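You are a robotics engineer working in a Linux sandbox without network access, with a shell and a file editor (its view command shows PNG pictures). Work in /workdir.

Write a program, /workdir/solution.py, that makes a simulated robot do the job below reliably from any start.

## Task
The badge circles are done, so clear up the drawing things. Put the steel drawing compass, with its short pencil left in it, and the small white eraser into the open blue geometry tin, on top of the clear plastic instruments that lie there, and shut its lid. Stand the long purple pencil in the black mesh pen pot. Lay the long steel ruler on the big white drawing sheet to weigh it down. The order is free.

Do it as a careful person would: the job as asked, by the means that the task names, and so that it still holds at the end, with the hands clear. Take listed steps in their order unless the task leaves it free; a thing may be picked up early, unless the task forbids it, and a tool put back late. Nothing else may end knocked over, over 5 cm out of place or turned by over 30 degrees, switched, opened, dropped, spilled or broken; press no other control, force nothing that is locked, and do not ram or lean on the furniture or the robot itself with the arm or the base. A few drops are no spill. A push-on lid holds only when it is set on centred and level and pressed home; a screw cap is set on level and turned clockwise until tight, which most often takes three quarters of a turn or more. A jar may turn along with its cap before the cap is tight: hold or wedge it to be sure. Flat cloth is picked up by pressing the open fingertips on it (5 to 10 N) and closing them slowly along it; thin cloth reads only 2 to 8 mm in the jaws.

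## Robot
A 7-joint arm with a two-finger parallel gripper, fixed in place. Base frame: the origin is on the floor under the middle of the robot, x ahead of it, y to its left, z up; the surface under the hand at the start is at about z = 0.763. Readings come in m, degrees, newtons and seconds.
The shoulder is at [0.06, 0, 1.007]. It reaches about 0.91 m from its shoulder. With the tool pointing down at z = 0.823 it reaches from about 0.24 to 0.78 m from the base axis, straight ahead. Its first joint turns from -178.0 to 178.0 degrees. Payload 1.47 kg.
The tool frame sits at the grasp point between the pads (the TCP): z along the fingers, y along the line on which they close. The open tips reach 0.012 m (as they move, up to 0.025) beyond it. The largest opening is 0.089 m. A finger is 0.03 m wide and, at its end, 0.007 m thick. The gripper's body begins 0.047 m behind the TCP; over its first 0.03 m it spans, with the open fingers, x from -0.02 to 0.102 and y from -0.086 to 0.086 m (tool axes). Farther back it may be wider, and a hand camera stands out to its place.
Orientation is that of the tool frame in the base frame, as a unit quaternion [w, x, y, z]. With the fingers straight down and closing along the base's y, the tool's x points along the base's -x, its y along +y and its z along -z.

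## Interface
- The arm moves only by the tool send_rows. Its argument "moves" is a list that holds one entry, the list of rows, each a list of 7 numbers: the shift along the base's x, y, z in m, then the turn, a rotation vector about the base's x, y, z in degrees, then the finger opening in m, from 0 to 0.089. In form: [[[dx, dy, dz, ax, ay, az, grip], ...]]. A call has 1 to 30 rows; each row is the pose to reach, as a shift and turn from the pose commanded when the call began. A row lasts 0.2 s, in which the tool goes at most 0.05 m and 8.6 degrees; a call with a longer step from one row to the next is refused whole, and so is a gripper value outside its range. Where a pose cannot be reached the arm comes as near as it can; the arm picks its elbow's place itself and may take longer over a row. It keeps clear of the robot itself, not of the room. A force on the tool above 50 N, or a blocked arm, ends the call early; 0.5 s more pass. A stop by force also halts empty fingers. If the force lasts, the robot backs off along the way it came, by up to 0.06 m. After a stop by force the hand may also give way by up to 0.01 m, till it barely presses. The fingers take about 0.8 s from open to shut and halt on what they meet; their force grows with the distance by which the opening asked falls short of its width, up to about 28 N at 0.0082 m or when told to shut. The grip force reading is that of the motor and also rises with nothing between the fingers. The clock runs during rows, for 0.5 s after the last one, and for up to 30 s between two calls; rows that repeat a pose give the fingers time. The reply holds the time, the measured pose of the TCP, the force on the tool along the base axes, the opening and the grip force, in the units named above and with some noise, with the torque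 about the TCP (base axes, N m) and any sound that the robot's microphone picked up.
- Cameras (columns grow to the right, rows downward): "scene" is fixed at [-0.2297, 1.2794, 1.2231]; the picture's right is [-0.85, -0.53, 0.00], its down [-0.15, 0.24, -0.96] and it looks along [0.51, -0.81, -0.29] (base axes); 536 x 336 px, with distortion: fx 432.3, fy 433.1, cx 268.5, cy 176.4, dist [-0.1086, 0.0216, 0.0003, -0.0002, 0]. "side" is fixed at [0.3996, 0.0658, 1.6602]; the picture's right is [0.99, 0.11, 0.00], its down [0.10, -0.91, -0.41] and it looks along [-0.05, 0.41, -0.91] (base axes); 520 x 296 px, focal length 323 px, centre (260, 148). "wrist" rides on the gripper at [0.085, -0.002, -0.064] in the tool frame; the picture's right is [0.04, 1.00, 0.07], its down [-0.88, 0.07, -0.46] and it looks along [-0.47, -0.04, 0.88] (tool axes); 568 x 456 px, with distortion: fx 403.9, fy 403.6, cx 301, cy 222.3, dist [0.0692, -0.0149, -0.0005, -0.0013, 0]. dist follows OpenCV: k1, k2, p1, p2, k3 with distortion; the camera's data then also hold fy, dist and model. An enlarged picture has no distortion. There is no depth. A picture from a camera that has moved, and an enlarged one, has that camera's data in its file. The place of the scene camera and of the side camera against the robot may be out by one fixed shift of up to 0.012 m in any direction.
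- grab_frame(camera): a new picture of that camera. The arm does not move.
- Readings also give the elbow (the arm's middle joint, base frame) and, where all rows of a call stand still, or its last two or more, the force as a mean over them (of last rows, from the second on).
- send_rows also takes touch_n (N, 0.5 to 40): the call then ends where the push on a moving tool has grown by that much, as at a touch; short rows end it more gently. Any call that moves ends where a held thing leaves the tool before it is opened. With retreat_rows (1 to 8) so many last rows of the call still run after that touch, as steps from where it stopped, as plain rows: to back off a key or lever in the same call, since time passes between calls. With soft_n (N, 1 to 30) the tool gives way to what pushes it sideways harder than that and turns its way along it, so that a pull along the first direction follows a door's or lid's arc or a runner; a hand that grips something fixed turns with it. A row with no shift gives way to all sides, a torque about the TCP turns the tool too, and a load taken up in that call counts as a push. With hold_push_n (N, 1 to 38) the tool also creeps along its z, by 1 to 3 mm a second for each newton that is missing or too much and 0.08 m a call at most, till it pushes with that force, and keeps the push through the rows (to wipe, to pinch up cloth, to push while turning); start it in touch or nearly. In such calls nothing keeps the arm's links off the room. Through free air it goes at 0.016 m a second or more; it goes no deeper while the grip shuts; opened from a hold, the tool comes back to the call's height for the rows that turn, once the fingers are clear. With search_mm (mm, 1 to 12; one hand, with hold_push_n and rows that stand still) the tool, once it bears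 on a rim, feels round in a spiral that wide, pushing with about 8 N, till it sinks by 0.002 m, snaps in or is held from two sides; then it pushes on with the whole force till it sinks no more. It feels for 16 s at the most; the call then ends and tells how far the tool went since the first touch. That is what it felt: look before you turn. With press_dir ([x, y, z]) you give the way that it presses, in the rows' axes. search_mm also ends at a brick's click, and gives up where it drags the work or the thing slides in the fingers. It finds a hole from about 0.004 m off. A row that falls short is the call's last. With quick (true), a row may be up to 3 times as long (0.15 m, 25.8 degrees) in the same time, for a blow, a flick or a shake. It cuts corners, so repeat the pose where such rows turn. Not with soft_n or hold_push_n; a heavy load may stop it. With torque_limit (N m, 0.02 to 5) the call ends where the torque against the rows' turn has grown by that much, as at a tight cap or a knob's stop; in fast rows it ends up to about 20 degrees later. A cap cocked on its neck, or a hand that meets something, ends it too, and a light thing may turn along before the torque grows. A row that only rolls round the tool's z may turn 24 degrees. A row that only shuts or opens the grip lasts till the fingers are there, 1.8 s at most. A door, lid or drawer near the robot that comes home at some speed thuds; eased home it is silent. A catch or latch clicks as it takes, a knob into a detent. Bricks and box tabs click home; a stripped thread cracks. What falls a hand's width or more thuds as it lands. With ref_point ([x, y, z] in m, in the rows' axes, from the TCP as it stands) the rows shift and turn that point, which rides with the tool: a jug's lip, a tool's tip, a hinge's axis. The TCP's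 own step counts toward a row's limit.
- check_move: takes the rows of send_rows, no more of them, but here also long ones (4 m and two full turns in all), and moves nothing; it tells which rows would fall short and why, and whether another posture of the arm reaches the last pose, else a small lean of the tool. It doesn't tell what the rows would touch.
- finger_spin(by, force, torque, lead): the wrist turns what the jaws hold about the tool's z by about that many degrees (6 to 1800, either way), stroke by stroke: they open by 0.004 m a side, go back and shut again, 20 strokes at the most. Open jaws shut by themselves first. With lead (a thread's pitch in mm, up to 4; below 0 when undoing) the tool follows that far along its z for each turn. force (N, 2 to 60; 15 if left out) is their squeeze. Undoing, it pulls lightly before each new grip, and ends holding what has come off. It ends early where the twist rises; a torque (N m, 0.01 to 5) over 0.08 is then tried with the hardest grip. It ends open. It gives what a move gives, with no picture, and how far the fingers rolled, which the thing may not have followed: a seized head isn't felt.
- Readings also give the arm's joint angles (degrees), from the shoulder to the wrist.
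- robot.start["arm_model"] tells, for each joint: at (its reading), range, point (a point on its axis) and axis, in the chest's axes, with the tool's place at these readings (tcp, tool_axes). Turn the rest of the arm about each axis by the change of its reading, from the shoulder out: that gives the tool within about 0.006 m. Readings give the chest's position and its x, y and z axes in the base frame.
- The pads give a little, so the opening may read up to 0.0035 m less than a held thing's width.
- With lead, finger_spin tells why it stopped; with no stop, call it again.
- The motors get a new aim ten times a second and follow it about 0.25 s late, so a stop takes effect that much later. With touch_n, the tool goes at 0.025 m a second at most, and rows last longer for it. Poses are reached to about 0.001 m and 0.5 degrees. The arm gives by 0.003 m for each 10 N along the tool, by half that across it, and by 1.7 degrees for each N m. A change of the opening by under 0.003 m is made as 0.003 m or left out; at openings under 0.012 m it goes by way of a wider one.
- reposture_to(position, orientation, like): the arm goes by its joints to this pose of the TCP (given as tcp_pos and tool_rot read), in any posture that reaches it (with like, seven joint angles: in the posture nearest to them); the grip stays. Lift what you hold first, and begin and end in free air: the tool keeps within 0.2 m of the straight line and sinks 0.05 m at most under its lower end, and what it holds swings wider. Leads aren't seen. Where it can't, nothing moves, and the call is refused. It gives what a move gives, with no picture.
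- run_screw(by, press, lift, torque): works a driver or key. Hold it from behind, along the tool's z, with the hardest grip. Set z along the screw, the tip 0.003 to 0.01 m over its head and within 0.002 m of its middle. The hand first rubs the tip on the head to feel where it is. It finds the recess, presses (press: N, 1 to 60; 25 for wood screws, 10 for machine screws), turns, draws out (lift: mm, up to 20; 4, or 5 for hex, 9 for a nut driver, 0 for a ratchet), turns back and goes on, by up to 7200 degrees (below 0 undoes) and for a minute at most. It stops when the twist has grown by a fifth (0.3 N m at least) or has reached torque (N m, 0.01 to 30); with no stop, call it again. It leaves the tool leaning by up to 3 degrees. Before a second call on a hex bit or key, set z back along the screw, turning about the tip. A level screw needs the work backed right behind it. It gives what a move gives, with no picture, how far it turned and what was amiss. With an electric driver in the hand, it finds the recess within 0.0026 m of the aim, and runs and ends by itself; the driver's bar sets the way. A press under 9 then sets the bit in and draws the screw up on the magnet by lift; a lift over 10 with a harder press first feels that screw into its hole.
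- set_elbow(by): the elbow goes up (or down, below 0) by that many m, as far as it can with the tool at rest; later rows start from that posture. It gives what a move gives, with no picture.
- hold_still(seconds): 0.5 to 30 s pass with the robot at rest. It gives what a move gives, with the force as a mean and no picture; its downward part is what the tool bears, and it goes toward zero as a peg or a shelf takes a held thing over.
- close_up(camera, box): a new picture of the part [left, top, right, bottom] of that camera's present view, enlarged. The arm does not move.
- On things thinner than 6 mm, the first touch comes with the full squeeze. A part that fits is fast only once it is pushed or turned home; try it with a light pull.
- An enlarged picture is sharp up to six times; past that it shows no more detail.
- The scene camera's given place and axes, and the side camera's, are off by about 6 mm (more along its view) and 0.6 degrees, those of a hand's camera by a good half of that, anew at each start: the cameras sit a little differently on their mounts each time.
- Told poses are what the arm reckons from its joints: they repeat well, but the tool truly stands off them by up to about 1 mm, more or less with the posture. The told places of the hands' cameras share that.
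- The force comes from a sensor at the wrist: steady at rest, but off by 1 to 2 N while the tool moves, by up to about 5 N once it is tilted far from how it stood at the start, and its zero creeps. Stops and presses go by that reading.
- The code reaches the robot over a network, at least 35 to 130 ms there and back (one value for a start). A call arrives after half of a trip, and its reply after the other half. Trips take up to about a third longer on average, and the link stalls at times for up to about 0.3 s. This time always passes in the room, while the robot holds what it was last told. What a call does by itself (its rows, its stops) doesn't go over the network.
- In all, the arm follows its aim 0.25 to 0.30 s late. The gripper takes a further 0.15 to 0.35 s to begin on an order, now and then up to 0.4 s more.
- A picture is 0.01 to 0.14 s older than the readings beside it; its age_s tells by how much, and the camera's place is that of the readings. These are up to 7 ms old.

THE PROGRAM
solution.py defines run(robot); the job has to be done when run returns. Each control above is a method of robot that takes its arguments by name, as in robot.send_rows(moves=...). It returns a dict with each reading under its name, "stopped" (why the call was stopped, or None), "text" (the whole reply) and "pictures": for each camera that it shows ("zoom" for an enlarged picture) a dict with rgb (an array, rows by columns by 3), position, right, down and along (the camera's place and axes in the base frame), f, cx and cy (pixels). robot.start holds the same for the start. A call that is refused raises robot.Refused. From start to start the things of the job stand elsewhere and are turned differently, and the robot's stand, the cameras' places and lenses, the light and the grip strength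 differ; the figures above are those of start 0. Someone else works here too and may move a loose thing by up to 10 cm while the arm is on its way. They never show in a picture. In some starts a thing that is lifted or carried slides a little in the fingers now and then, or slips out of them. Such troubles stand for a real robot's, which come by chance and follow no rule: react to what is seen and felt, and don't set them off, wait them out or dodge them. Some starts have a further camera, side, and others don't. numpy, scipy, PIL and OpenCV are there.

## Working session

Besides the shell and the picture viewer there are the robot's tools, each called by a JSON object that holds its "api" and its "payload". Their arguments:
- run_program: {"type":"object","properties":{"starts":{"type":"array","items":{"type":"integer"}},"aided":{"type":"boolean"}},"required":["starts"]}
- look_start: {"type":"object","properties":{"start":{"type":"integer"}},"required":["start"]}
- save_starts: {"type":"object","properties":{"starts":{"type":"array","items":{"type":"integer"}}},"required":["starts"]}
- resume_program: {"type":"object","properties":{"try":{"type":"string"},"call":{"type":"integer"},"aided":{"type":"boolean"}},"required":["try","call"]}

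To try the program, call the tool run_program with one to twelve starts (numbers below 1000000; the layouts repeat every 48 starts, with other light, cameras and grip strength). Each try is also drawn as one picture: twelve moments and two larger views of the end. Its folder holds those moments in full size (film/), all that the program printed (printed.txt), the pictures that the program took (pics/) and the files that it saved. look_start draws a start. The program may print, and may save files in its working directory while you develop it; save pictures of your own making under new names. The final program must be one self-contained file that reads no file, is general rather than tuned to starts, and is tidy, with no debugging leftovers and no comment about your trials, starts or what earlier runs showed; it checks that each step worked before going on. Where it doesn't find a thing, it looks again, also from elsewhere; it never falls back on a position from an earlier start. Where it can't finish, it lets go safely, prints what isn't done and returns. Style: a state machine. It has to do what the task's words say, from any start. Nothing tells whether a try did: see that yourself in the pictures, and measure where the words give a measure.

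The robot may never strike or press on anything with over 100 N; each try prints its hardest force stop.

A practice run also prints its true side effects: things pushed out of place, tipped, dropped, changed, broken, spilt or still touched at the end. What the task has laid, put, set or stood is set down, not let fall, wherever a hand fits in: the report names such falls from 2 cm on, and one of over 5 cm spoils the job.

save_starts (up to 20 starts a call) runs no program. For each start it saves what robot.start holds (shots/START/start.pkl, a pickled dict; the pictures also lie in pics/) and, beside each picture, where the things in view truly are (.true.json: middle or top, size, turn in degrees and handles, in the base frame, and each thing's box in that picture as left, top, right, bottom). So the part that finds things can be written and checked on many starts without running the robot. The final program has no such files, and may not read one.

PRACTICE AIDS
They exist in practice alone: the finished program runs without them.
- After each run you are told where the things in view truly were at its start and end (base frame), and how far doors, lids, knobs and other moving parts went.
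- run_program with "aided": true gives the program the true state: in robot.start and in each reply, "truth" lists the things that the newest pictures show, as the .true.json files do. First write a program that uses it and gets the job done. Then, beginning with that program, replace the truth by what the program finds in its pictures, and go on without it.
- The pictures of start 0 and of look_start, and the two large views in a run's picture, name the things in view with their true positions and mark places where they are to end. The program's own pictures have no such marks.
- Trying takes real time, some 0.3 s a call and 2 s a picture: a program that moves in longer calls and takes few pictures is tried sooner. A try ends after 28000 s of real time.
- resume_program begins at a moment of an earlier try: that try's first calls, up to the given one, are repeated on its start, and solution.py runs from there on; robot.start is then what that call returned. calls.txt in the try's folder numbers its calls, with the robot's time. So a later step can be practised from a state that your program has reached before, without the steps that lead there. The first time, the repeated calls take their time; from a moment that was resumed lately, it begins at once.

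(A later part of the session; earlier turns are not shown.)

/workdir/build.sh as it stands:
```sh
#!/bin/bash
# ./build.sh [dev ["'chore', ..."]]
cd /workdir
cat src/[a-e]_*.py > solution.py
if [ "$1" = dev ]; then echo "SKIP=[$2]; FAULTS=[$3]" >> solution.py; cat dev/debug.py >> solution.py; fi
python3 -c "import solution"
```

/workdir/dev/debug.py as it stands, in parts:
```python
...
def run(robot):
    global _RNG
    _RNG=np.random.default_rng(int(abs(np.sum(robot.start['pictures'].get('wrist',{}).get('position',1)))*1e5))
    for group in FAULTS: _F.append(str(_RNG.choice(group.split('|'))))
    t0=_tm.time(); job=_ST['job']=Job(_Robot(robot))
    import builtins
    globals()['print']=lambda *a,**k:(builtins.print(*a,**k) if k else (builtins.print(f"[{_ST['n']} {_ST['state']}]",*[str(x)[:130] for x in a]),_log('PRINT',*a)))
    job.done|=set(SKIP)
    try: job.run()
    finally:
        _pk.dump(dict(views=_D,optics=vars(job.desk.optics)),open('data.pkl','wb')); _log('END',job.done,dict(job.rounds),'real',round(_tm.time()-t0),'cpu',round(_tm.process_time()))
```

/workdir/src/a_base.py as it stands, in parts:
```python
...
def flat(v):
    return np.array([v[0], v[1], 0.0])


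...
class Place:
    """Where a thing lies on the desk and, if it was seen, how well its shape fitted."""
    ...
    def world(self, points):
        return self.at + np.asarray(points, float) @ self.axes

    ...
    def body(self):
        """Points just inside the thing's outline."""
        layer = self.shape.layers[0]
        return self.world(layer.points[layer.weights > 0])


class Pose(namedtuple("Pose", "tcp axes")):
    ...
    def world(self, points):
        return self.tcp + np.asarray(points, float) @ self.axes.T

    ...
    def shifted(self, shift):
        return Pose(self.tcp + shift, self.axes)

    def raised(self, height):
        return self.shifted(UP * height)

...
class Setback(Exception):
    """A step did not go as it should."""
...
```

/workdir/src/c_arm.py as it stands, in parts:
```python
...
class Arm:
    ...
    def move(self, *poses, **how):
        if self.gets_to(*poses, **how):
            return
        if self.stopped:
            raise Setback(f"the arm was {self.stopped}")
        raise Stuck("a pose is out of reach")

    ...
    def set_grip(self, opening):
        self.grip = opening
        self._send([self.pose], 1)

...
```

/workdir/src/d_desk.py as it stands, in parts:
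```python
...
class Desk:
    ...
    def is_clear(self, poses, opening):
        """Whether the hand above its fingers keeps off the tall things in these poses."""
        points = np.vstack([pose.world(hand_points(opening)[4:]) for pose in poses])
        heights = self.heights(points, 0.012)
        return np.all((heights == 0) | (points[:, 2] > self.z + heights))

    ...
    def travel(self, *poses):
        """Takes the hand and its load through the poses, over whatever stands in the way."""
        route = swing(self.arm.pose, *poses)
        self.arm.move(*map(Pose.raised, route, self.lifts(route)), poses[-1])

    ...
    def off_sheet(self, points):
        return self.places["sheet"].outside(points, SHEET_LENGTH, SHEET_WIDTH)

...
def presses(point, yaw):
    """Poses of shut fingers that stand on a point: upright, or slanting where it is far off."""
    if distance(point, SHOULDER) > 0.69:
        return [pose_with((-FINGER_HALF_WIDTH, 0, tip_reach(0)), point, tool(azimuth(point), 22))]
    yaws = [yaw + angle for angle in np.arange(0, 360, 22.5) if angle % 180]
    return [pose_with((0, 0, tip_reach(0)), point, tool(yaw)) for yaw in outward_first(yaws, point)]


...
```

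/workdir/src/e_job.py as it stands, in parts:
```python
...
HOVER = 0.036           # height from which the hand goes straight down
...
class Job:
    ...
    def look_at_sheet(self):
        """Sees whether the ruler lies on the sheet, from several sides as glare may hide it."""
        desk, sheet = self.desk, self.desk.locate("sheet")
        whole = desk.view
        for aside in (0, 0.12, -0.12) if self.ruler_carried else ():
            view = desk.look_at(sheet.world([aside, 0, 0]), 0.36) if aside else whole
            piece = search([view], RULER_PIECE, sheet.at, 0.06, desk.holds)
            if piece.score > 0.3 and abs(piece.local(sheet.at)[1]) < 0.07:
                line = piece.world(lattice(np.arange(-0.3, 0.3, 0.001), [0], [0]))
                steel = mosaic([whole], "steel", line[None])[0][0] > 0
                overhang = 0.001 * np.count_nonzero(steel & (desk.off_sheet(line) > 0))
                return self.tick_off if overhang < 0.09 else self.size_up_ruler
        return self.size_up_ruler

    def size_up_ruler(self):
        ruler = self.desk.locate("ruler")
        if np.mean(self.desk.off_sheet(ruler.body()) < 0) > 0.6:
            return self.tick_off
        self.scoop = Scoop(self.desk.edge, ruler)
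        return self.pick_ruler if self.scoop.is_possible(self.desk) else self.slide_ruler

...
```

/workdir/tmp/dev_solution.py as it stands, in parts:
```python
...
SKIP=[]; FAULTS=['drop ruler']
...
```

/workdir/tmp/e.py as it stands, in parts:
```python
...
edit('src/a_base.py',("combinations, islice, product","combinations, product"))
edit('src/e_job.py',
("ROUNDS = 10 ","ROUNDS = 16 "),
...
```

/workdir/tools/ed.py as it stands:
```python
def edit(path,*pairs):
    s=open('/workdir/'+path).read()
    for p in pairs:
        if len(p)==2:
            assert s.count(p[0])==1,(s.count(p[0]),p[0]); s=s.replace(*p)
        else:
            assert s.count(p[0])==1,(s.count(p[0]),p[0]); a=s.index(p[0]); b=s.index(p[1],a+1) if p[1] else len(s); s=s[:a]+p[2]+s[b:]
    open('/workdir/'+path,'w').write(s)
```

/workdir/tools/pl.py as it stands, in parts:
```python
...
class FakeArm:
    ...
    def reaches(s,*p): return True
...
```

View /workdir/tmp/m.png

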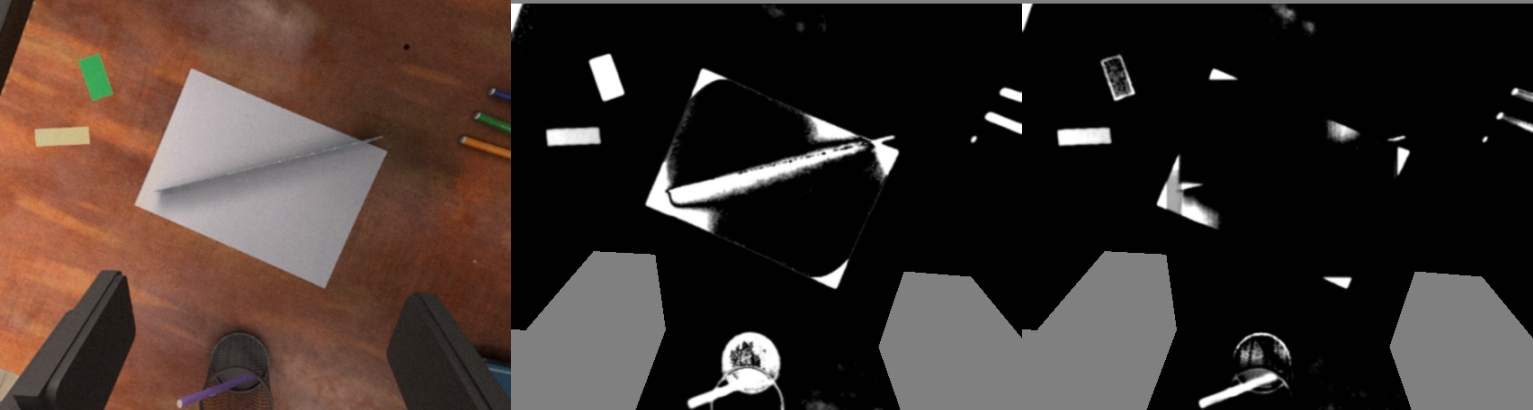

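```bash
cd /workdir && python3 - <<'E'
import sys; sys.path.insert(0,'tools')
from ed import edit
edit('src/e_job.py',
('''                return self.tick_off if overhang < 0.09 else self.size_up_ruler
        return self.size_up_ruler
''','''                if overhang > 0.09:
                    break
                desk.places["ruler"] = piece
                return self.flatten_ruler
        return self.size_up_ruler

    def flatten_ruler(self):
        """A ruler that has slipped may stand on its long edge; a pass just over it lays it flat."""
        arm, desk, ruler = self.arm, self.desk, self.desk.places["ruler"]
        if not arm.felt_slip:
            return self.tick_off
        arm.felt_slip = False
        strokes = ([press.shifted(ruler.across * aside) for aside in (-0.045, 0.045)]
                   for along in (0, 0.05, -0.05)
                   for press in presses(ruler.world([along, 0, 0.015]), ruler.yaw))
        for start, end in strokes:
            if desk.is_clear([start, end], 0) and arm.reaches(start.raised(HOVER), start, end):
                break
        else:
            raise Setback("the hand cannot pass over it")
        arm.set_grip(0)
        desk.travel(start.raised(HOVER))
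        arm.move(start, end, end.raised(HOVER), step=0.005, touch_n=5)
        return self.choose
'''),
('''        if np.mean(self.desk.off_sheet(ruler.body()) < 0) > 0.6:
            return self.tick_off
''','''        if np.mean(self.desk.off_sheet(ruler.body()) < 0) > 0.6:
            return self.flatten_ruler
'''))
E
./build.sh dev "'compass','eraser','lid'" && sed -n 210,220p runs/044_start241/calls.txt | cut -c1-150
```

```text
210 412.2 s send_rows
211 412.3 s check_move
212 412.5 s check_move
213 419.2 s send_rows
214 422.1 s send_rows
215 423.0 s send_rows
216 424.0 s send_rows
217 429.1 s send_rows
218 430.2 s send_rows
219 430.3 s grab_frame
220 431.8 s send_rows
```

```bash
cd /workdir && python3 - <<'E'
import sys; sys.path.insert(0,'tools')
from ed import edit
edit('dev/debug.py',("    job.done|=set(SKIP)\n","    job.done|=set(SKIP)\n    if 'slipped' in _F: job.ruler_carried=job.arm.felt_slip=True; job.desk.places['pencil']=Place(np.zeros(3),0)\n"))
E
./build.sh dev "'compass','eraser','lid'" "'slipped'"
```

```text
(no output)
```

{"api": "resume_program", "payload": {"try": "044_start241", "call": 219, "aided": true}}

```text
start 241: the program ran to its end; ended at 536 s after 47 calls; force stops 0; side effects: none; picture: runs/045_start241/film.png
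truly, at the start (base frame, m): drawing compass middle [0.522, 0.473, 0.77], turned -47.0 degrees; geometry tin inside top [0.507, 0.229, 0.766], turned 58.0 degrees; eraser middle [0.707, 0.289, 0.771], turned 88.0 degrees; geometry tin lid middle [0.463, 0.257, 0.834], turned to 96.5 degrees (shut 0.0, open 115.0); long pencil middle [0.398, 0.364, 0.768], turned 29.0 degrees; pen pot top [0.249, 0.42, 0.769], turned -51.0 degrees; steel ruler middle [0.236, 0.297, 0.765], turned -46.0 degrees; drawing sheet middle [0.372, 0.648, 0.765], its own corners [[0.193, 0.68, 0.765], [0.401, 0.469, 0.765], [0.551, 0.616, 0.765], [0.342, 0.828, 0.765]], 100% lying open; protractor middle [0.486, 0.196, 0.767], turned 60.0 degrees; geometry tin middle [0.507, 0.229, 0.776], turned 58.0 degrees; set square middle [0.535, 0.274, 0.767], turned 58.0 degrees
truly, at the end (base frame, m): drawing compass middle [0.506, 0.214, 0.773], turned -14.0 degrees; geometry tin inside top [0.508, 0.23, 0.766], turned 58.0 degrees; eraser middle [0.542, 0.286, 0.774], turned -31.0 degrees; geometry tin lid middle [0.51, 0.229, 0.787], turned to -0.0 degrees (shut 0.0, open 115.0); long pencil middle [0.243, 0.431, 0.836], turned -49.0 degrees; pen pot top [0.249, 0.42, 0.769], turned -51.0 degrees; steel ruler middle [0.391, 0.649, 0.765], turned -10.0 degrees; drawing sheet middle [0.371, 0.65, 0.765], its own corners [[0.193, 0.684, 0.765], [0.398, 0.47, 0.765], [0.55, 0.615, 0.765], [0.344, 0.83, 0.765]], 100% lying open; pen pot middle [0.249, 0.42, 0.814], turned -51.0 degrees
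truly, parts that move: geometry tin lid turns from 0 (shut) to 115 (open) degrees: 96.5 at the start, -0 to 110.6 on the way, -0 at the end; right table drawer slides from 0 (shut) to 300 (open) mm: 0 at the start, 0 to 0 on the way, 0 at the end; compass head turns from 0 (shut) to 48 (open) degrees: 11.8 at the start, 11.8 to 11.8 on the way, 11.8 at the end; compass needle leg turns from 6 (shut) to 90 (open) degrees: 23.6 at the start, 23.6 to 23.6 on the way, 23.6 at the end; left table drawer slides from 0 (shut) to 300 (open) mm: 0 at the start, 0 to 0 on the way, 0 at the end
```

```bash
cd /workdir && ./build.sh dev; cat tools/rep.sh
```

```text
#!/bin/bash
# short report of dev runs: tools/rep.sh 016
for d in /workdir/runs/$1_*; do echo "== $(basename $d) $(grep END $d/log.txt | sed 's/END {[^}]*}//' | tr -d \')"; grep 'MOVED\|PRINT' $d/log.txt | grep -v 'MOVED steel ruler \[[ -]*0.0\?0\?[0-9]* *[ -]*0.0\?0\?[0-9]* *[ -]*0.0[01][0-9]* *\]\|paper\|sketch\|pen cap\|safety' | cut -c1-170 | head -${2:-8}; done
```

{"api": "run_program", "payload": {"starts": [247,248,249,250,251,252,253,254,255,256,257,258], "aided": true}}

```text
start 247: the program ran to its end; ended at 433 s after 231 calls; force stops 0; side effects: none; picture: runs/046_start247/film.png
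truly, at the start (base frame, m): drawing compass middle [0.497, 0.504, 0.77], turned -39.0 degrees; geometry tin inside top [0.431, 0.297, 0.766], turned -172.0 degrees; eraser middle [0.642, 0.352, 0.77], turned 90.0 degrees; geometry tin lid middle [0.439, 0.237, 0.832], turned to 106.5 degrees (shut 0.0, open 115.0); long pencil middle [0.287, 0.434, 0.768], turned 94.0 degrees; pen pot top [0.012, 0.611, 0.768], turned -69.0 degrees; steel ruler middle [0.33, 0.196, 0.765], turned 139.0 degrees; drawing sheet middle [0.32, 0.665, 0.765], its own corners [[0.139, 0.681, 0.765], [0.365, 0.489, 0.765], [0.501, 0.649, 0.765], [0.275, 0.841, 0.765]], 100% lying open; pen pot middle [0.012, 0.611, 0.813], turned -69.0 degrees; set square middle [0.378, 0.289, 0.767], turned -172.0 degrees; geometry tin middle [0.431, 0.297, 0.775], turned -172.0 degrees
truly, at the end (base frame, m): drawing compass middle [0.42, 0.296, 0.773], turned -65.0 degrees; geometry tin inside top [0.437, 0.301, 0.766], turned -173.0 degrees; eraser middle [0.499, 0.311, 0.774], turned 97.0 degrees; geometry tin lid middle [0.436, 0.304, 0.787], turned to -0.0 degrees (shut 0.0, open 115.0); long pencil middle [0.0, 0.613, 0.836], turned -15.0 degrees; pen pot top [0.012, 0.611, 0.768], turned -69.0 degrees; steel ruler middle [0.32, 0.674, 0.765], turned 171.0 degrees; drawing sheet middle [0.321, 0.664, 0.765], its own corners [[0.14, 0.679, 0.765], [0.368, 0.488, 0.765], [0.503, 0.65, 0.765], [0.275, 0.84, 0.765]], 100% lying open; pen pot middle [0.012, 0.611, 0.813], turned -69.0 degrees
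truly, parts that move: geometry tin lid turns from 0 (shut) to 115 (open) degrees: 106.5 at the start, -0 to 110.8 on the way, -0 at the end; compass head turns from 0 (shut) to 48 (open) degrees: 11.8 at the start, 11.8 to 11.8 on the way, 11.8 at the end; compass needle leg turns from 6 (shut) to 90 (open) degrees: 23.6 at the start, 23.6 to 23.6 on the way, 23.6 at the end; compass clamp nut turns from 0 (shut) to 180 (open) degrees: 0 at the start, 0 to 0 on the way, 0 at the end
[36 make_room] compass: the tin is no longer where it was
[216 lay_ruler] ruler: it has slipped in the fingers

start 248: the program ran to its end; ended at 434 s after 227 calls; force stops 0; side effects: none; picture: runs/046_start248/film.png
truly, at the start (base frame, m): drawing compass middle [0.64, 0.404, 0.766], turned -39.0 degrees; geometry tin inside top [0.571, 0.183, 0.762], turned 139.0 degrees; eraser middle [0.766, 0.24, 0.767], turned 107.0 degrees; geometry tin lid middle [0.533, 0.139, 0.829], turned to 104.3 degrees (shut 0.0, open 115.0); long pencil middle [0.463, 0.319, 0.764], turned -169.0 degrees; pen pot top [0.173, 0.531, 0.765], turned -127.0 degrees; steel ruler middle [0.407, 0.175, 0.761], turned -54.0 degrees; drawing sheet middle [0.503, 0.598, 0.761], its own corners [[0.329, 0.649, 0.761], [0.512, 0.416, 0.761], [0.677, 0.546, 0.761], [0.494, 0.779, 0.761]], 100% lying open; pen pot middle [0.173, 0.531, 0.81], turned -127.0 degrees; set square middle [0.531, 0.218, 0.763], turned 139.0 degrees; left table drawer middle [0.368, 0.475, 0.666], slid to 0.0 (shut 0.0, open 0.3); geometry tin middle [0.571, 0.183, 0.772], turned 139.0 degrees
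truly, at the end (base frame, m): drawing compass middle [0.561, 0.192, 0.769], turned -113.0 degrees; geometry tin inside top [0.574, 0.183, 0.762], turned 139.0 degrees; eraser middle [0.622, 0.142, 0.77], turned 48.0 degrees; geometry tin lid middle [0.576, 0.185, 0.783], turned to -0.0 degrees (shut 0.0, open 115.0); long pencil middle [0.161, 0.54, 0.834], turned 147.0 degrees; pen pot top [0.173, 0.531, 0.765], turned -127.0 degrees; steel ruler middle [0.52, 0.598, 0.761], turned -79.0 degrees; drawing sheet middle [0.502, 0.599, 0.761], its own corners [[0.327, 0.648, 0.761], [0.514, 0.417, 0.761], [0.677, 0.549, 0.761], [0.49, 0.78, 0.761]], 100% lying open; pen pot middle [0.173, 0.531, 0.81], turned -127.0 degrees
truly, parts that move: geometry tin lid turns from 0 (shut) to 115 (open) degrees: 104.3 at the start, -0 to 109.9 on the way, -0 at the end; left table drawer slides from 0 (shut) to 300 (open) mm: 0 at the start, 0 to 0 on the way, 0 at the end; compass head turns from 0 (shut) to 48 (open) degrees: 11.8 at the start, 11.8 to 11.8 on the way, 11.8 at the end; compass needle leg turns from 6 (shut) to 90 (open) degrees: 23.6 at the start, 23.6 to 23.6 on the way, 23.6 at the end; compass clamp nut turns from 0 (shut) to 180 (open) degrees: 0 at the start, 0 to 0 on the way, 0 at the end

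start 249: the program ran to its end; ended at 406 s after 230 calls; force stops 0; side effects: none; picture: runs/046_start249/film.png
truly, at the start (base frame, m): drawing compass middle [0.57, 0.451, 0.765], turned -37.0 degrees; geometry tin inside top [0.556, 0.174, 0.761], turned 133.0 degrees; eraser middle [0.734, 0.274, 0.765], turned 13.0 degrees; geometry tin lid middle [0.514, 0.135, 0.828], turned to 102.5 degrees (shut 0.0, open 115.0); long pencil middle [0.442, 0.361, 0.763], turned -19.0 degrees; pen pot top [0.191, 0.604, 0.763], turned 81.0 degrees; steel ruler middle [0.178, 0.462, 0.76], turned 123.0 degrees; drawing sheet middle [0.422, 0.637, 0.759], its own corners [[0.245, 0.674, 0.759], [0.446, 0.456, 0.759], [0.6, 0.599, 0.759], [0.399, 0.817, 0.759]], 100% lying open; pen pot middle [0.191, 0.604, 0.808], turned 81.0 degrees; compass head middle [0.532, 0.44, 0.765], turned to 11.8 degrees (shut 0.0, open 48.0); compass needle leg middle [0.559, 0.469, 0.763], turned to 23.6 degrees (shut 6.0, open 90.0); left table drawer middle [0.298, 0.504, 0.664], slid to 0.0 (shut 0.0, open 0.3); short pencil middle [0.588, 0.453, 0.765], turned 38.0 degrees; set square middle [0.519, 0.213, 0.762], turned 133.0 degrees
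truly, at the end (base frame, m): drawing compass middle [0.545, 0.186, 0.768], turned -118.0 degrees; geometry tin inside top [0.556, 0.174, 0.761], turned 133.0 degrees; eraser middle [0.602, 0.131, 0.769], turned 43.0 degrees; geometry tin lid middle [0.558, 0.176, 0.782], turned to -0.0 degrees (shut 0.0, open 115.0); long pencil middle [0.183, 0.614, 0.83], turned -33.0 degrees; pen pot top [0.191, 0.604, 0.763], turned 81.0 degrees; steel ruler middle [0.435, 0.641, 0.76], turned 106.0 degrees; drawing sheet middle [0.422, 0.638, 0.759], its own corners [[0.244, 0.674, 0.759], [0.447, 0.458, 0.762], [0.6, 0.602, 0.759], [0.397, 0.818, 0.759]], 100% lying open; pen pot middle [0.191, 0.604, 0.808], turned 81.0 degrees
truly, parts that move: geometry tin lid turns from 0 (shut) to 115 (open) degrees: 102.5 at the start, -0 to 109.9 on the way, -0 at the end; compass head turns from 0 (shut) to 48 (open) degrees: 11.8 at the start, 11.8 to 11.8 on the way, 11.8 at the end; compass needle leg turns from 6 (shut) to 90 (open) degrees: 23.6 at the start, 23.6 to 23.6 on the way, 23.6 at the end; left table drawer slides from 0 (shut) to 300 (open) mm: 0 at the start, 0 to 0 on the way, 0 at the end; right table drawer slides from 0 (shut) to 300 (open) mm: 0 at the start, 0 to 0 on the way, 0 at the end; compass clamp nut turns from 0 (shut) to 180 (open) degrees: 0 at the start, 0 to 0 on the way, 0 at the end

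start 250: the program ran to its end; ended at 1043 s after 674 calls; force stops 0; side effects: none; picture: runs/046_start250/film.png
truly, at the start (base frame, m): drawing compass middle [0.566, 0.385, 0.758], turned -30.0 degrees; geometry tin inside top [0.528, 0.143, 0.755], turned 97.0 degrees; eraser middle [0.765, 0.235, 0.759], turned 76.0 degrees; geometry tin lid middle [0.465, 0.135, 0.819], turned to 110.2 degrees (shut 0.0, open 115.0); long pencil middle [0.405, 0.347, 0.756], turned -89.0 degrees; pen pot top [0.198, 0.561, 0.757], turned -48.0 degrees; steel ruler middle [0.283, 0.24, 0.753], turned -54.0 degrees; drawing sheet middle [0.414, 0.595, 0.753], its own corners [[0.238, 0.64, 0.753], [0.431, 0.414, 0.753], [0.59, 0.551, 0.753], [0.397, 0.776, 0.753]], 100% lying open; pen pot middle [0.198, 0.561, 0.802], turned -48.0 degrees; left table drawer middle [0.285, 0.467, 0.658], slid to 0.0 (shut 0.0, open 0.3); paper offcut middle [0.189, 0.772, 0.753], its own corners [[0.15, 0.776, 0.753], [0.219, 0.747, 0.753], [0.228, 0.769, 0.753], [0.159, 0.798, 0.753]], 100% lying open
truly, at the end (base frame, m): drawing compass middle [0.537, 0.128, 0.761], turned 25.0 degrees; geometry tin inside top [0.528, 0.143, 0.755], turned 97.0 degrees; eraser middle [0.522, 0.208, 0.762], turned -172.0 degrees; geometry tin lid middle [0.531, 0.144, 0.775], turned to -0.0 degrees (shut 0.0, open 115.0); long pencil middle [0.179, 0.575, 0.834], turned 147.0 degrees; pen pot top [0.198, 0.561, 0.757], turned -48.0 degrees; steel ruler middle [0.419, 0.61, 0.753], turned -23.0 degrees; drawing sheet middle [0.414, 0.594, 0.753], its own corners [[0.237, 0.635, 0.753], [0.435, 0.414, 0.753], [0.592, 0.553, 0.753], [0.394, 0.775, 0.753]], 100% lying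 open; pen pot middle [0.198, 0.561, 0.802], turned -48.0 degrees
truly, parts that move: geometry tin lid turns from 0 (shut) to 115 (open) degrees: 110.2 at the start, -0 to 110.3 on the way, -0 at the end; left table drawer slides from 0 (shut) to 300 (open) mm: 0 at the start, 0 to 0 on the way, 0 at the end; right table drawer slides from 0 (shut) to 300 (open) mm: 0 at the start, 0 to 0 on the way, 0 at the end; compass head turns from 0 (shut) to 48 (open) degrees: 11.8 at the start, 11.8 to 11.8 on the way, 11.8 at the end; compass needle leg turns from 6 (shut) to 90 (open) degrees: 23.6 at the start, 23.6 to 23.6 on the way, 23.6 at the end; compass clamp nut turns from 0 (shut) to 180 (open) degrees: 0 at the start, 0 to 0 on the way, 0 at the end; glue stick knob turns from 0 (shut) to 180 (open) degrees: -0 at the start, -0 to -0 on the way, -0 at the end; stapler arm turns from 0 (shut) to 6 (open) degrees: -0 at the start, -0 to -0 on the way, -0 at the end
[209 lay_ruler] ruler: the arm was stopped in row 21: the held thing left the tool; the commanded pose is now the measured one
[394 lay_ruler] ruler: the arm was stopped in row 17: the held thing left the tool; the commanded pose is now the measured one

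start 251: the program ran to its end; ended at 466 s after 279 calls; force stops 0; side effects: none; picture: runs/046_start251/film.png
truly, at the start (base frame, m): drawing compass middle [0.535, 0.459, 0.766], turned -31.0 degrees; geometry tin inside top [0.557, 0.242, 0.763], turned 140.0 degrees; eraser middle [0.671, 0.282, 0.767], turned -139.0 degrees; geometry tin lid middle [0.524, 0.202, 0.83], turned to 96.4 degrees (shut 0.0, open 115.0); long pencil middle [0.391, 0.348, 0.764], turned -102.0 degrees; steel ruler middle [0.301, 0.287, 0.761], turned -50.0 degrees; drawing sheet middle [0.383, 0.642, 0.761], its own corners [[0.203, 0.669, 0.761], [0.418, 0.464, 0.761], [0.563, 0.616, 0.761], [0.348, 0.821, 0.761]], 100% lying open; pen pot middle [0.096, 0.569, 0.81], turned 86.0 degrees; compass head middle [0.498, 0.443, 0.766], turned to 11.8 degrees (shut 0.0, open 48.0); compass needle leg middle [0.521, 0.475, 0.764], turned to 23.6 degrees (shut 6.0, open 90.0); set square middle [0.516, 0.276, 0.763], turned 140.0 degrees; short pencil middle [0.552, 0.463, 0.766], turned 45.0 degrees; geometry tin middle [0.557, 0.242, 0.772], turned 140.0 degrees; compass clamp nut middle [0.57, 0.468, 0.767], turned to 0.0 degrees (shut 0.0, open 180.0)
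truly, at the end (base frame, m): drawing compass middle [0.545, 0.253, 0.769], turned -112.0 degrees; geometry tin inside top [0.558, 0.242, 0.763], turned 140.0 degrees; eraser middle [0.609, 0.203, 0.77], turned -129.0 degrees; geometry tin lid middle [0.56, 0.245, 0.783], turned to -0.0 degrees (shut 0.0, open 115.0); long pencil middle [0.074, 0.579, 0.842], turned 157.0 degrees; steel ruler middle [0.395, 0.646, 0.762], turned -70.0 degrees; drawing sheet middle [0.384, 0.643, 0.761], its own corners [[0.204, 0.67, 0.761], [0.419, 0.464, 0.761], [0.564, 0.616, 0.761], [0.35, 0.822, 0.761]], 100% lying open; pen pot middle [0.096, 0.569, 0.81], turned 86.0 degrees
truly, parts that move: geometry tin lid turns from 0 (shut) to 115 (open) degrees: 96.4 at the start, -0 to 110.2 on the way, -0 at the end; compass head turns from 0 (shut) to 48 (open) degrees: 11.8 at the start, 11.8 to 11.8 on the way, 11.8 at the end; compass needle leg turns from 6 (shut) to 90 (open) degrees: 23.6 at the start, 23.6 to 23.6 on the way, 23.6 at the end; compass clamp nut turns from 0 (shut) to 180 (open) degrees: 0 at the start, 0 to 0 on the way, 0 at the end
[181 slide_ruler] ruler: the ruler is no longer where it was

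start 252: the program ran to its end; ended at 636 s after 384 calls; force stops 0; side effects: none; picture: runs/046_start252/film.png
truly, at the start (base frame, m): drawing compass middle [0.571, 0.381, 0.757], turned -56.0 degrees; geometry tin inside top [0.512, 0.133, 0.754], turned 141.0 degrees; eraser middle [0.694, 0.259, 0.758], turned 177.0 degrees; geometry tin lid middle [0.472, 0.083, 0.819], turned to 110.8 degrees (shut 0.0, open 115.0); long pencil middle [0.346, 0.352, 0.756], turned 46.0 degrees; pen pot top [0.178, 0.385, 0.756], turned -67.0 degrees; steel ruler middle [0.398, 0.088, 0.752], turned -58.0 degrees; drawing sheet middle [0.415, 0.582, 0.752], its own corners [[0.238, 0.622, 0.752], [0.436, 0.401, 0.752], [0.592, 0.541, 0.752], [0.394, 0.762, 0.752]], 100% lying open; pen pot middle [0.178, 0.385, 0.801], turned -67.0 degrees
truly, at the end (base frame, m): drawing compass middle [0.515, 0.137, 0.761], turned -110.0 degrees; geometry tin inside top [0.529, 0.128, 0.754], turned 142.0 degrees; eraser middle [0.58, 0.091, 0.761], turned -128.0 degrees; geometry tin lid middle [0.531, 0.13, 0.775], turned to -0.0 degrees (shut 0.0, open 115.0); long pencil middle [0.169, 0.393, 0.823], turned -37.0 degrees; pen pot top [0.178, 0.385, 0.756], turned -67.0 degrees; steel ruler middle [0.417, 0.593, 0.753], turned 158.0 degrees; drawing sheet middle [0.415, 0.582, 0.752], its own corners [[0.238, 0.622, 0.752], [0.436, 0.401, 0.752], [0.592, 0.541, 0.752], [0.394, 0.762, 0.752]], 100% lying open; pen pot middle [0.178, 0.385, 0.801], turned -67.0 degrees
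truly, parts that move: geometry tin lid turns from 0 (shut) to 115 (open) degrees: 110.8 at the start, -0 to 110.9 on the way, -0 at the end; left table drawer slides from 0 (shut) to 300 (open) mm: 0 at the start, 0 to 0 on the way, 0 at the end; compass head turns from 0 (shut) to 48 (open) degrees: 11.8 at the start, 11.8 to 11.8 on the way, 11.8 at the end; compass needle leg turns from 6 (shut) to 90 (open) degrees: 23.6 at the start, 23.6 to 23.6 on the way, 23.6 at the end; compass clamp nut turns from 0 (shut) to 180 (open) degrees: 0 at the start, 0 to 0 on the way, 0 at the end; right table drawer slides from 0 (shut) to 300 (open) mm: 0 at the start, 0 to 0 on the way, 0 at the end
[205 lay_ruler] ruler: the arm was stopped in row 19: the held thing left the tool; the commanded pose is now the measured one
[329 look_at_sheet] ruler: a pose is out of reach

start 253: the program ran to its end; ended at 651 s after 420 calls; force stops 0; side effects: none; picture: runs/046_start253/film.png
truly, at the start (base frame, m): drawing compass middle [0.491, 0.516, 0.759], turned -58.0 degrees; geometry tin inside top [0.471, 0.265, 0.756], turned 138.0 degrees; eraser middle [0.637, 0.3, 0.76], turned 143.0 degrees; geometry tin lid middle [0.427, 0.217, 0.82], turned to 112.5 degrees (shut 0.0, open 115.0); long pencil middle [0.33, 0.381, 0.757], turned -166.0 degrees; pen pot top [0.066, 0.625, 0.758], turned 162.0 degrees; steel ruler middle [0.24, 0.31, 0.754], turned -43.0 degrees; drawing sheet middle [0.324, 0.685, 0.754], its own corners [[0.143, 0.706, 0.754], [0.364, 0.508, 0.754], [0.504, 0.664, 0.754], [0.284, 0.862, 0.754]], 100% lying open; geometry tin middle [0.471, 0.265, 0.765], turned 138.0 degrees; set square middle [0.431, 0.301, 0.756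], turned 138.0 degrees; protractor middle [0.5, 0.239, 0.756], turned 140.0 degrees; compass head middle [0.452, 0.519, 0.759], turned to 11.8 degrees (shut 0.0, open 48.0); short pencil middle [0.509, 0.511, 0.759], turned 17.0 degrees; compass clamp nut middle [0.527, 0.508, 0.76], turned to 0.0 degrees (shut 0.0, open 180.0); compass needle leg middle [0.487, 0.537, 0.757], turned to 23.6 degrees (shut 6.0, open 90.0)
truly, at the end (base frame, m): drawing compass middle [0.457, 0.277, 0.762], turned -114.0 degrees; geometry tin inside top [0.471, 0.266, 0.756], turned 138.0 degrees; eraser middle [0.519, 0.227, 0.763], turned -132.0 degrees; geometry tin lid middle [0.473, 0.268, 0.776], turned to -0.0 degrees (shut 0.0, open 115.0); long pencil middle [0.044, 0.635, 0.834], turned 159.0 degrees; pen pot top [0.066, 0.625, 0.758], turned 162.0 degrees; steel ruler middle [0.334, 0.672, 0.755], turned -69.0 degrees; drawing sheet middle [0.327, 0.67, 0.754], its own corners [[0.146, 0.683, 0.754], [0.375, 0.494, 0.754], [0.508, 0.656, 0.754], [0.279, 0.845, 0.754]], 100% lying open; pen pot middle [0.066, 0.625, 0.803], turned 162.0 degrees; left table drawer middle [0.212, 0.541, 0.659], slid to 0.0 (shut 0.0, open 0.3)
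truly, parts that move: geometry tin lid turns from 0 (shut) to 115 (open) degrees: 112.5 at the start, -0 to 112.6 on the way, -0 at the end; compass head turns from 0 (shut) to 48 (open) degrees: 11.8 at the start, 11.8 to 11.8 on the way, 11.8 at the end; compass clamp nut turns from 0 (shut) to 180 (open) degrees: 0 at the start, 0 to 0 on the way, 0 at the end; compass needle leg turns from 6 (shut) to 90 (open) degrees: 23.6 at the start, 23.6 to 23.6 on the way, 23.6 at the end; right table drawer slides from 0 (shut) to 300 (open) mm: 0 at the start, 0 to 0 on the way, 0 at the end; left table drawer slides from 0 (shut) to 300 (open) mm: 0 at the start, 0 to 0 on the way, 0 at the end
[207 lay_ruler] ruler: the arm was stopped in row 16: the held thing left the tool; the commanded pose is now the measured one

start 254: the program ran to its end; ended at 491 s after 285 calls; force stops 0; side effects: none; picture: runs/046_start254/film.png
truly, at the start (base frame, m): drawing compass middle [0.615, 0.406, 0.764], turned -69.0 degrees; geometry tin inside top [0.51, 0.211, 0.761], turned 130.0 degrees; eraser middle [0.747, 0.234, 0.765], turned 129.0 degrees; geometry tin lid middle [0.468, 0.176, 0.828], turned to 100.0 degrees (shut 0.0, open 115.0); long pencil middle [0.395, 0.317, 0.762], turned -122.0 degrees; pen pot top [0.216, 0.594, 0.763], turned 166.0 degrees; steel ruler middle [0.319, 0.243, 0.759], turned -51.0 degrees; drawing sheet middle [0.477, 0.594, 0.759], its own corners [[0.302, 0.643, 0.759], [0.489, 0.412, 0.759], [0.652, 0.544, 0.759], [0.466, 0.775, 0.759]], 100% lying open; pen pot middle [0.216, 0.594, 0.808], turned 166.0 degrees
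truly, at the end (base frame, m): drawing compass middle [0.498, 0.222, 0.768], turned -123.0 degrees; geometry tin inside top [0.511, 0.211, 0.761], turned 130.0 degrees; eraser middle [0.554, 0.163, 0.768], turned 40.0 degrees; geometry tin lid middle [0.513, 0.213, 0.782], turned to -0.0 degrees (shut 0.0, open 115.0); long pencil middle [0.206, 0.606, 0.833], turned 147.0 degrees; pen pot top [0.216, 0.594, 0.763], turned 166.0 degrees; steel ruler middle [0.48, 0.605, 0.76], turned -24.0 degrees; drawing sheet middle [0.477, 0.594, 0.759], its own corners [[0.303, 0.644, 0.759], [0.488, 0.412, 0.759], [0.652, 0.544, 0.759], [0.466, 0.775, 0.759]], 100% lying open; pen pot middle [0.216, 0.594, 0.808], turned 166.0 degrees; compass head middle [0.485, 0.26, 0.768], turned to 11.8 degrees (shut 0.0, open 48.0); set square middle [0.477, 0.252, 0.762], turned 130.0 degrees
truly, parts that move: geometry tin lid turns from 0 (shut) to 115 (open) degrees: 100 at the start, -0 to 110.4 on the way, -0 at the end; right table drawer slides from 0 (shut) to 300 (open) mm: 0 at the start, 0 to 0 on the way, 0 at the end; compass head turns from 0 (shut) to 48 (open) degrees: 11.8 at the start, 11.8 to 11.8 on the way, 11.8 at the end; compass needle leg turns from 6 (shut) to 90 (open) degrees: 23.6 at the start, 23.6 to 23.6 on the way, 23.6 at the end; compass clamp nut turns from 0 (shut) to 180 (open) degrees: 0 at the start, 0 to 0 on the way, 0 at the end; left table drawer slides from 0 (shut) to 300 (open) mm: 0 at the start, 0 to 0 on the way, 0 at the end; glue stick knob turns from 0 (shut) to 180 (open) degrees: -0 at the start, -0 to -0 on the way, -0 at the end
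[193 slide_ruler] ruler: the ruler is no longer where it was

start 255: the program ran to its end; ended at 405 s after 219 calls; force stops 0; side effects: none; picture: runs/046_start255/film.png
truly, at the start (base frame, m): drawing compass middle [0.584, 0.468, 0.764], turned -30.0 degrees; geometry tin inside top [0.521, 0.263, 0.761], turned 158.0 degrees; eraser middle [0.758, 0.292, 0.765], turned -82.0 degrees; geometry tin lid middle [0.498, 0.205, 0.826], turned to 109.1 degrees (shut 0.0, open 115.0); long pencil middle [0.343, 0.447, 0.762], turned 68.0 degrees; pen pot top [0.086, 0.549, 0.763], turned -4.0 degrees; steel ruler middle [0.252, 0.348, 0.759], turned -59.0 degrees; drawing sheet middle [0.435, 0.657, 0.759], its own corners [[0.258, 0.698, 0.759], [0.457, 0.477, 0.759], [0.613, 0.617, 0.759], [0.414, 0.838, 0.759]], 100% lying open; geometry tin middle [0.521, 0.263, 0.77], turned 158.0 degrees; set square middle [0.472, 0.283, 0.761], turned 158.0 degrees; protractor middle [0.558, 0.248, 0.761], turned 160.0 degrees; compass head middle [0.548, 0.452, 0.764], turned to 11.8 degrees (shut 0.0, open 48.0); short pencil middle [0.602, 0.473, 0.764], turned 46.0 degrees; compass needle leg middle [0.57, 0.485, 0.762], turned to 23.6 degrees (shut 6.0, open 90.0); compass clamp nut middle [0.619, 0.478, 0.765], turned to 0.0 degrees (shut 0.0, open 180.0)
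truly, at the end (base frame, m): geometry tin inside top [0.522, 0.263, 0.761], turned 158.0 degrees; eraser middle [0.581, 0.242, 0.768], turned -111.0 degrees; geometry tin lid middle [0.523, 0.266, 0.781], turned to -0.0 degrees (shut 0.0, open 115.0); long pencil middle [0.076, 0.555, 0.83], turned -26.0 degrees; pen pot top [0.086, 0.549, 0.763], turned -4.0 degrees; steel ruler middle [0.451, 0.658, 0.76], turned -76.0 degrees; drawing sheet middle [0.434, 0.657, 0.759], its own corners [[0.256, 0.695, 0.759], [0.458, 0.477, 0.759], [0.612, 0.62, 0.759], [0.41, 0.838, 0.759]], 100% lying open; pen pot middle [0.086, 0.549, 0.808], turned -4.0 degrees
truly, parts that move: geometry tin lid turns from 0 (shut) to 115 (open) degrees: 109.1 at the start, -0 to 109.2 on the way, -0 at the end; compass head turns from 0 (shut) to 48 (open) degrees: 11.8 at the start, 11.8 to 11.8 on the way, 11.8 at the end; compass needle leg turns from 6 (shut) to 90 (open) degrees: 23.6 at the start, 23.6 to 23.6 on the way, 23.6 at the end; compass clamp nut turns from 0 (shut) to 180 (open) degrees: 0 at the start, 0 to 0 on the way, 0 at the end; glue stick knob turns from 0 (shut) to 180 (open) degrees: -0 at the start, -0 to -0 on the way, -0 at the end

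start 256: the program ran to its end; ended at 429 s after 237 calls; force stops 0; side effects: none; picture: runs/046_start256/film.png
truly, at the start (base frame, m): drawing compass middle [0.536, 0.493, 0.762], turned -37.0 degrees; geometry tin inside top [0.489, 0.261, 0.759], turned -168.0 degrees; eraser middle [0.703, 0.378, 0.763], turned -178.0 degrees; geometry tin lid middle [0.501, 0.205, 0.826], turned to 102.7 degrees (shut 0.0, open 115.0); long pencil middle [0.334, 0.414, 0.761], turned -45.0 degrees; pen pot top [0.098, 0.571, 0.761], turned -42.0 degrees; steel ruler middle [0.102, 0.384, 0.757], turned -42.0 degrees; drawing sheet middle [0.351, 0.657, 0.757], its own corners [[0.17, 0.672, 0.757], [0.398, 0.481, 0.757], [0.533, 0.642, 0.757], [0.305, 0.833, 0.757]], 100% lying open; geometry tin middle [0.489, 0.261, 0.768], turned -168.0 degrees; set square middle [0.437, 0.25, 0.76], turned -168.0 degrees; protractor middle [0.527, 0.269, 0.76], turned -166.0 degrees
truly, at the end (base frame, m): drawing compass middle [0.475, 0.258, 0.766], turned -61.0 degrees; geometry tin inside top [0.491, 0.262, 0.759], turned -168.0 degrees; eraser middle [0.553, 0.276, 0.766], turned -77.0 degrees; geometry tin lid middle [0.491, 0.265, 0.78], turned to -0.0 degrees (shut 0.0, open 115.0); long pencil middle [0.084, 0.576, 0.831], turned 155.0 degrees; pen pot top [0.097, 0.571, 0.761], turned -42.0 degrees; steel ruler middle [0.366, 0.66, 0.758], turned -68.0 degrees; drawing sheet middle [0.351, 0.658, 0.757], its own corners [[0.17, 0.676, 0.757], [0.394, 0.481, 0.757], [0.532, 0.639, 0.757], [0.308, 0.834, 0.757]], 100% lying open; pen pot middle [0.097, 0.571, 0.806], turned -42.0 degrees
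truly, parts that move: geometry tin lid turns from 0 (shut) to 115 (open) degrees: 102.7 at the start, -0 to 109.4 on the way, -0 at the end; compass head turns from 0 (shut) to 48 (open) degrees: 11.8 at the start, 11.8 to 11.8 on the way, 11.8 at the end; compass needle leg turns from 6 (shut) to 90 (open) degrees: 23.6 at the start, 23.6 to 23.6 on the way, 23.6 at the end; compass clamp nut turns from 0 (shut) to 180 (open) degrees: 0 at the start, 0 to 0 on the way, 0 at the end; glue stick knob turns from 0 (shut) to 180 (open) degrees: -0 at the start, -0 to -0 on the way, -0 at the end

start 257: the program ran to its end; ended at 437 s after 252 calls; force stops 0; side effects: none; picture: runs/046_start257/film.png
truly, at the start (base frame, m): drawing compass middle [0.585, 0.501, 0.761], turned -39.0 degrees; geometry tin inside top [0.538, 0.161, 0.757], turned 89.0 degrees; eraser middle [0.754, 0.395, 0.762], turned -83.0 degrees; geometry tin lid middle [0.474, 0.162, 0.822], turned to 111.4 degrees (shut 0.0, open 115.0); long pencil middle [0.371, 0.448, 0.759], turned 47.0 degrees; pen pot top [0.253, 0.542, 0.76], turned 35.0 degrees; steel ruler middle [0.265, 0.357, 0.756], turned 141.0 degrees; drawing sheet middle [0.411, 0.685, 0.756], its own corners [[0.23, 0.709, 0.756], [0.448, 0.507, 0.756], [0.591, 0.661, 0.756], [0.373, 0.863, 0.756]], 100% lying open; compass head middle [0.546, 0.491, 0.761], turned to 11.8 degrees (shut 0.0, open 48.0); set square middle [0.539, 0.214, 0.758], turned 89.0 degrees; pen pot middle [0.253, 0.542, 0.805], turned 35.0 degrees; geometry tin middle [0.538, 0.161, 0.767], turned 89.0 degrees; compass needle leg middle [0.573, 0.52, 0.759], turned to 23.6 degrees (shut 6.0, open 90.0); short pencil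 middle [0.603, 0.503, 0.761], turned 36.0 degrees; protractor middle [0.537, 0.122, 0.758], turned 91.0 degrees; compass clamp nut middle [0.621, 0.506, 0.761], turned to 0.0 degrees (shut 0.0, open 180.0)
truly, at the end (base frame, m): geometry tin inside top [0.539, 0.162, 0.757], turned 89.0 degrees; eraser middle [0.542, 0.226, 0.765], turned -2.0 degrees; geometry tin lid middle [0.542, 0.162, 0.778], turned to -0.0 degrees (shut 0.0, open 115.0); long pencil middle [0.244, 0.551, 0.827], turned -37.0 degrees; pen pot top [0.253, 0.542, 0.76], turned 35.0 degrees; steel ruler middle [0.413, 0.7, 0.756], turned 163.0 degrees; drawing sheet middle [0.411, 0.685, 0.756], its own corners [[0.231, 0.71, 0.756], [0.447, 0.507, 0.756], [0.591, 0.66, 0.756], [0.374, 0.863, 0.756]], 100% lying open; pen pot middle [0.253, 0.542, 0.805], turned 35.0 degrees
truly, parts that move: geometry tin lid turns from 0 (shut) to 115 (open) degrees: 111.4 at the start, -0 to 111.4 on the way, -0 at the end; compass head turns from 0 (shut) to 48 (open) degrees: 11.8 at the start, 11.8 to 11.8 on the way, 11.8 at the end; compass needle leg turns from 6 (shut) to 90 (open) degrees: 23.6 at the start, 23.6 to 23.6 on the way, 23.6 at the end; compass clamp nut turns from 0 (shut) to 180 (open) degrees: 0 at the start, 0 to 0 on the way, 0 at the end; left table drawer slides from 0 (shut) to 300 (open) mm: 0 at the start, 0 to 0 on the way, 0 at the end; right table drawer slides from 0 (shut) to 300 (open) mm: 0 at the start, 0 to 0 on the way, 0 at the end; glue stick knob turns from 0 (shut) to 180 (open) degrees: -0 at the start, -0 to -0 on the way, -0 at the end
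[196 pick_ruler] ruler: the arm was stopped in row 13: the held thing left the tool; the commanded pose is now the measured one

start 258: the program ran to its end; ended at 424 s after 235 calls; force stops 0; side effects: none; picture: runs/046_start258/film.png
truly, at the start (base frame, m): drawing compass middle [0.628, 0.428, 0.765], turned -64.0 degrees; geometry tin inside top [0.582, 0.252, 0.761], turned 93.0 degrees; eraser middle [0.809, 0.264, 0.765], turned -22.0 degrees; geometry tin lid middle [0.534, 0.25, 0.829], turned to 92.0 degrees (shut 0.0, open 115.0); long pencil middle [0.464, 0.375, 0.763], turned 41.0 degrees; pen pot top [0.283, 0.523, 0.763], turned 130.0 degrees; steel ruler middle [0.433, 0.173, 0.76], turned 122.0 degrees; drawing sheet middle [0.487, 0.641, 0.759], its own corners [[0.312, 0.692, 0.759], [0.497, 0.459, 0.759], [0.661, 0.589, 0.759], [0.477, 0.822, 0.759]], 100% lying open; pen pot middle [0.283, 0.523, 0.808], turned 130.0 degrees; geometry tin middle [0.582, 0.252, 0.77], turned 93.0 degrees; set square middle [0.58, 0.305, 0.762], turned 93.0 degrees; protractor middle [0.584, 0.213, 0.762], turned 95.0 degrees; compass head middle [0.589, 0.435, 0.765], turned to 11.8 degrees (shut 0.0, open 48.0)
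truly, at the end (base frame, m): drawing compass middle [0.594, 0.238, 0.768], turned 20.0 degrees; geometry tin inside top [0.585, 0.254, 0.761], turned 93.0 degrees; eraser middle [0.582, 0.317, 0.768], turned 3.0 degrees; geometry tin lid middle [0.588, 0.254, 0.782], turned to -0.0 degrees (shut 0.0, open 115.0); long pencil middle [0.276, 0.533, 0.83], turned -47.0 degrees; pen pot top [0.283, 0.523, 0.763], turned 130.0 degrees; steel ruler middle [0.491, 0.652, 0.76], turned 154.0 degrees; drawing sheet middle [0.487, 0.641, 0.76], its own corners [[0.314, 0.694, 0.771], [0.495, 0.459, 0.76], [0.661, 0.588, 0.759], [0.478, 0.823, 0.759]], 100% lying open; pen pot middle [0.283, 0.523, 0.808], turned 130.0 degrees
truly, parts that move: geometry tin lid turns from 0 (shut) to 115 (open) degrees: 92 at the start, -0 to 109.8 on the way, -0 at the end; compass head turns from 0 (shut) to 48 (open) degrees: 11.8 at the start, 11.8 to 11.8 on the way, 11.8 at the end; right table drawer slides from 0 (shut) to 300 (open) mm: 0 at the start, 0 to 0 on the way, 0 at the end; compass needle leg turns from 6 (shut) to 90 (open) degrees: 23.6 at the start, 23.6 to 23.6 on the way, 23.6 at the end; compass clamp nut turns from 0 (shut) to 180 (open) degrees: 0 at the start, 0 to 0 on the way, 0 at the end; silver safety pin point turns from 0 (shut) to 28 (open) degrees: 0 at the start, 0 to 0 on the way, 0 at the end; left table drawer slides from 0 (shut) to 300 (open) mm: 0 at the start, 0 to 0 on the way, 0 at the end
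```

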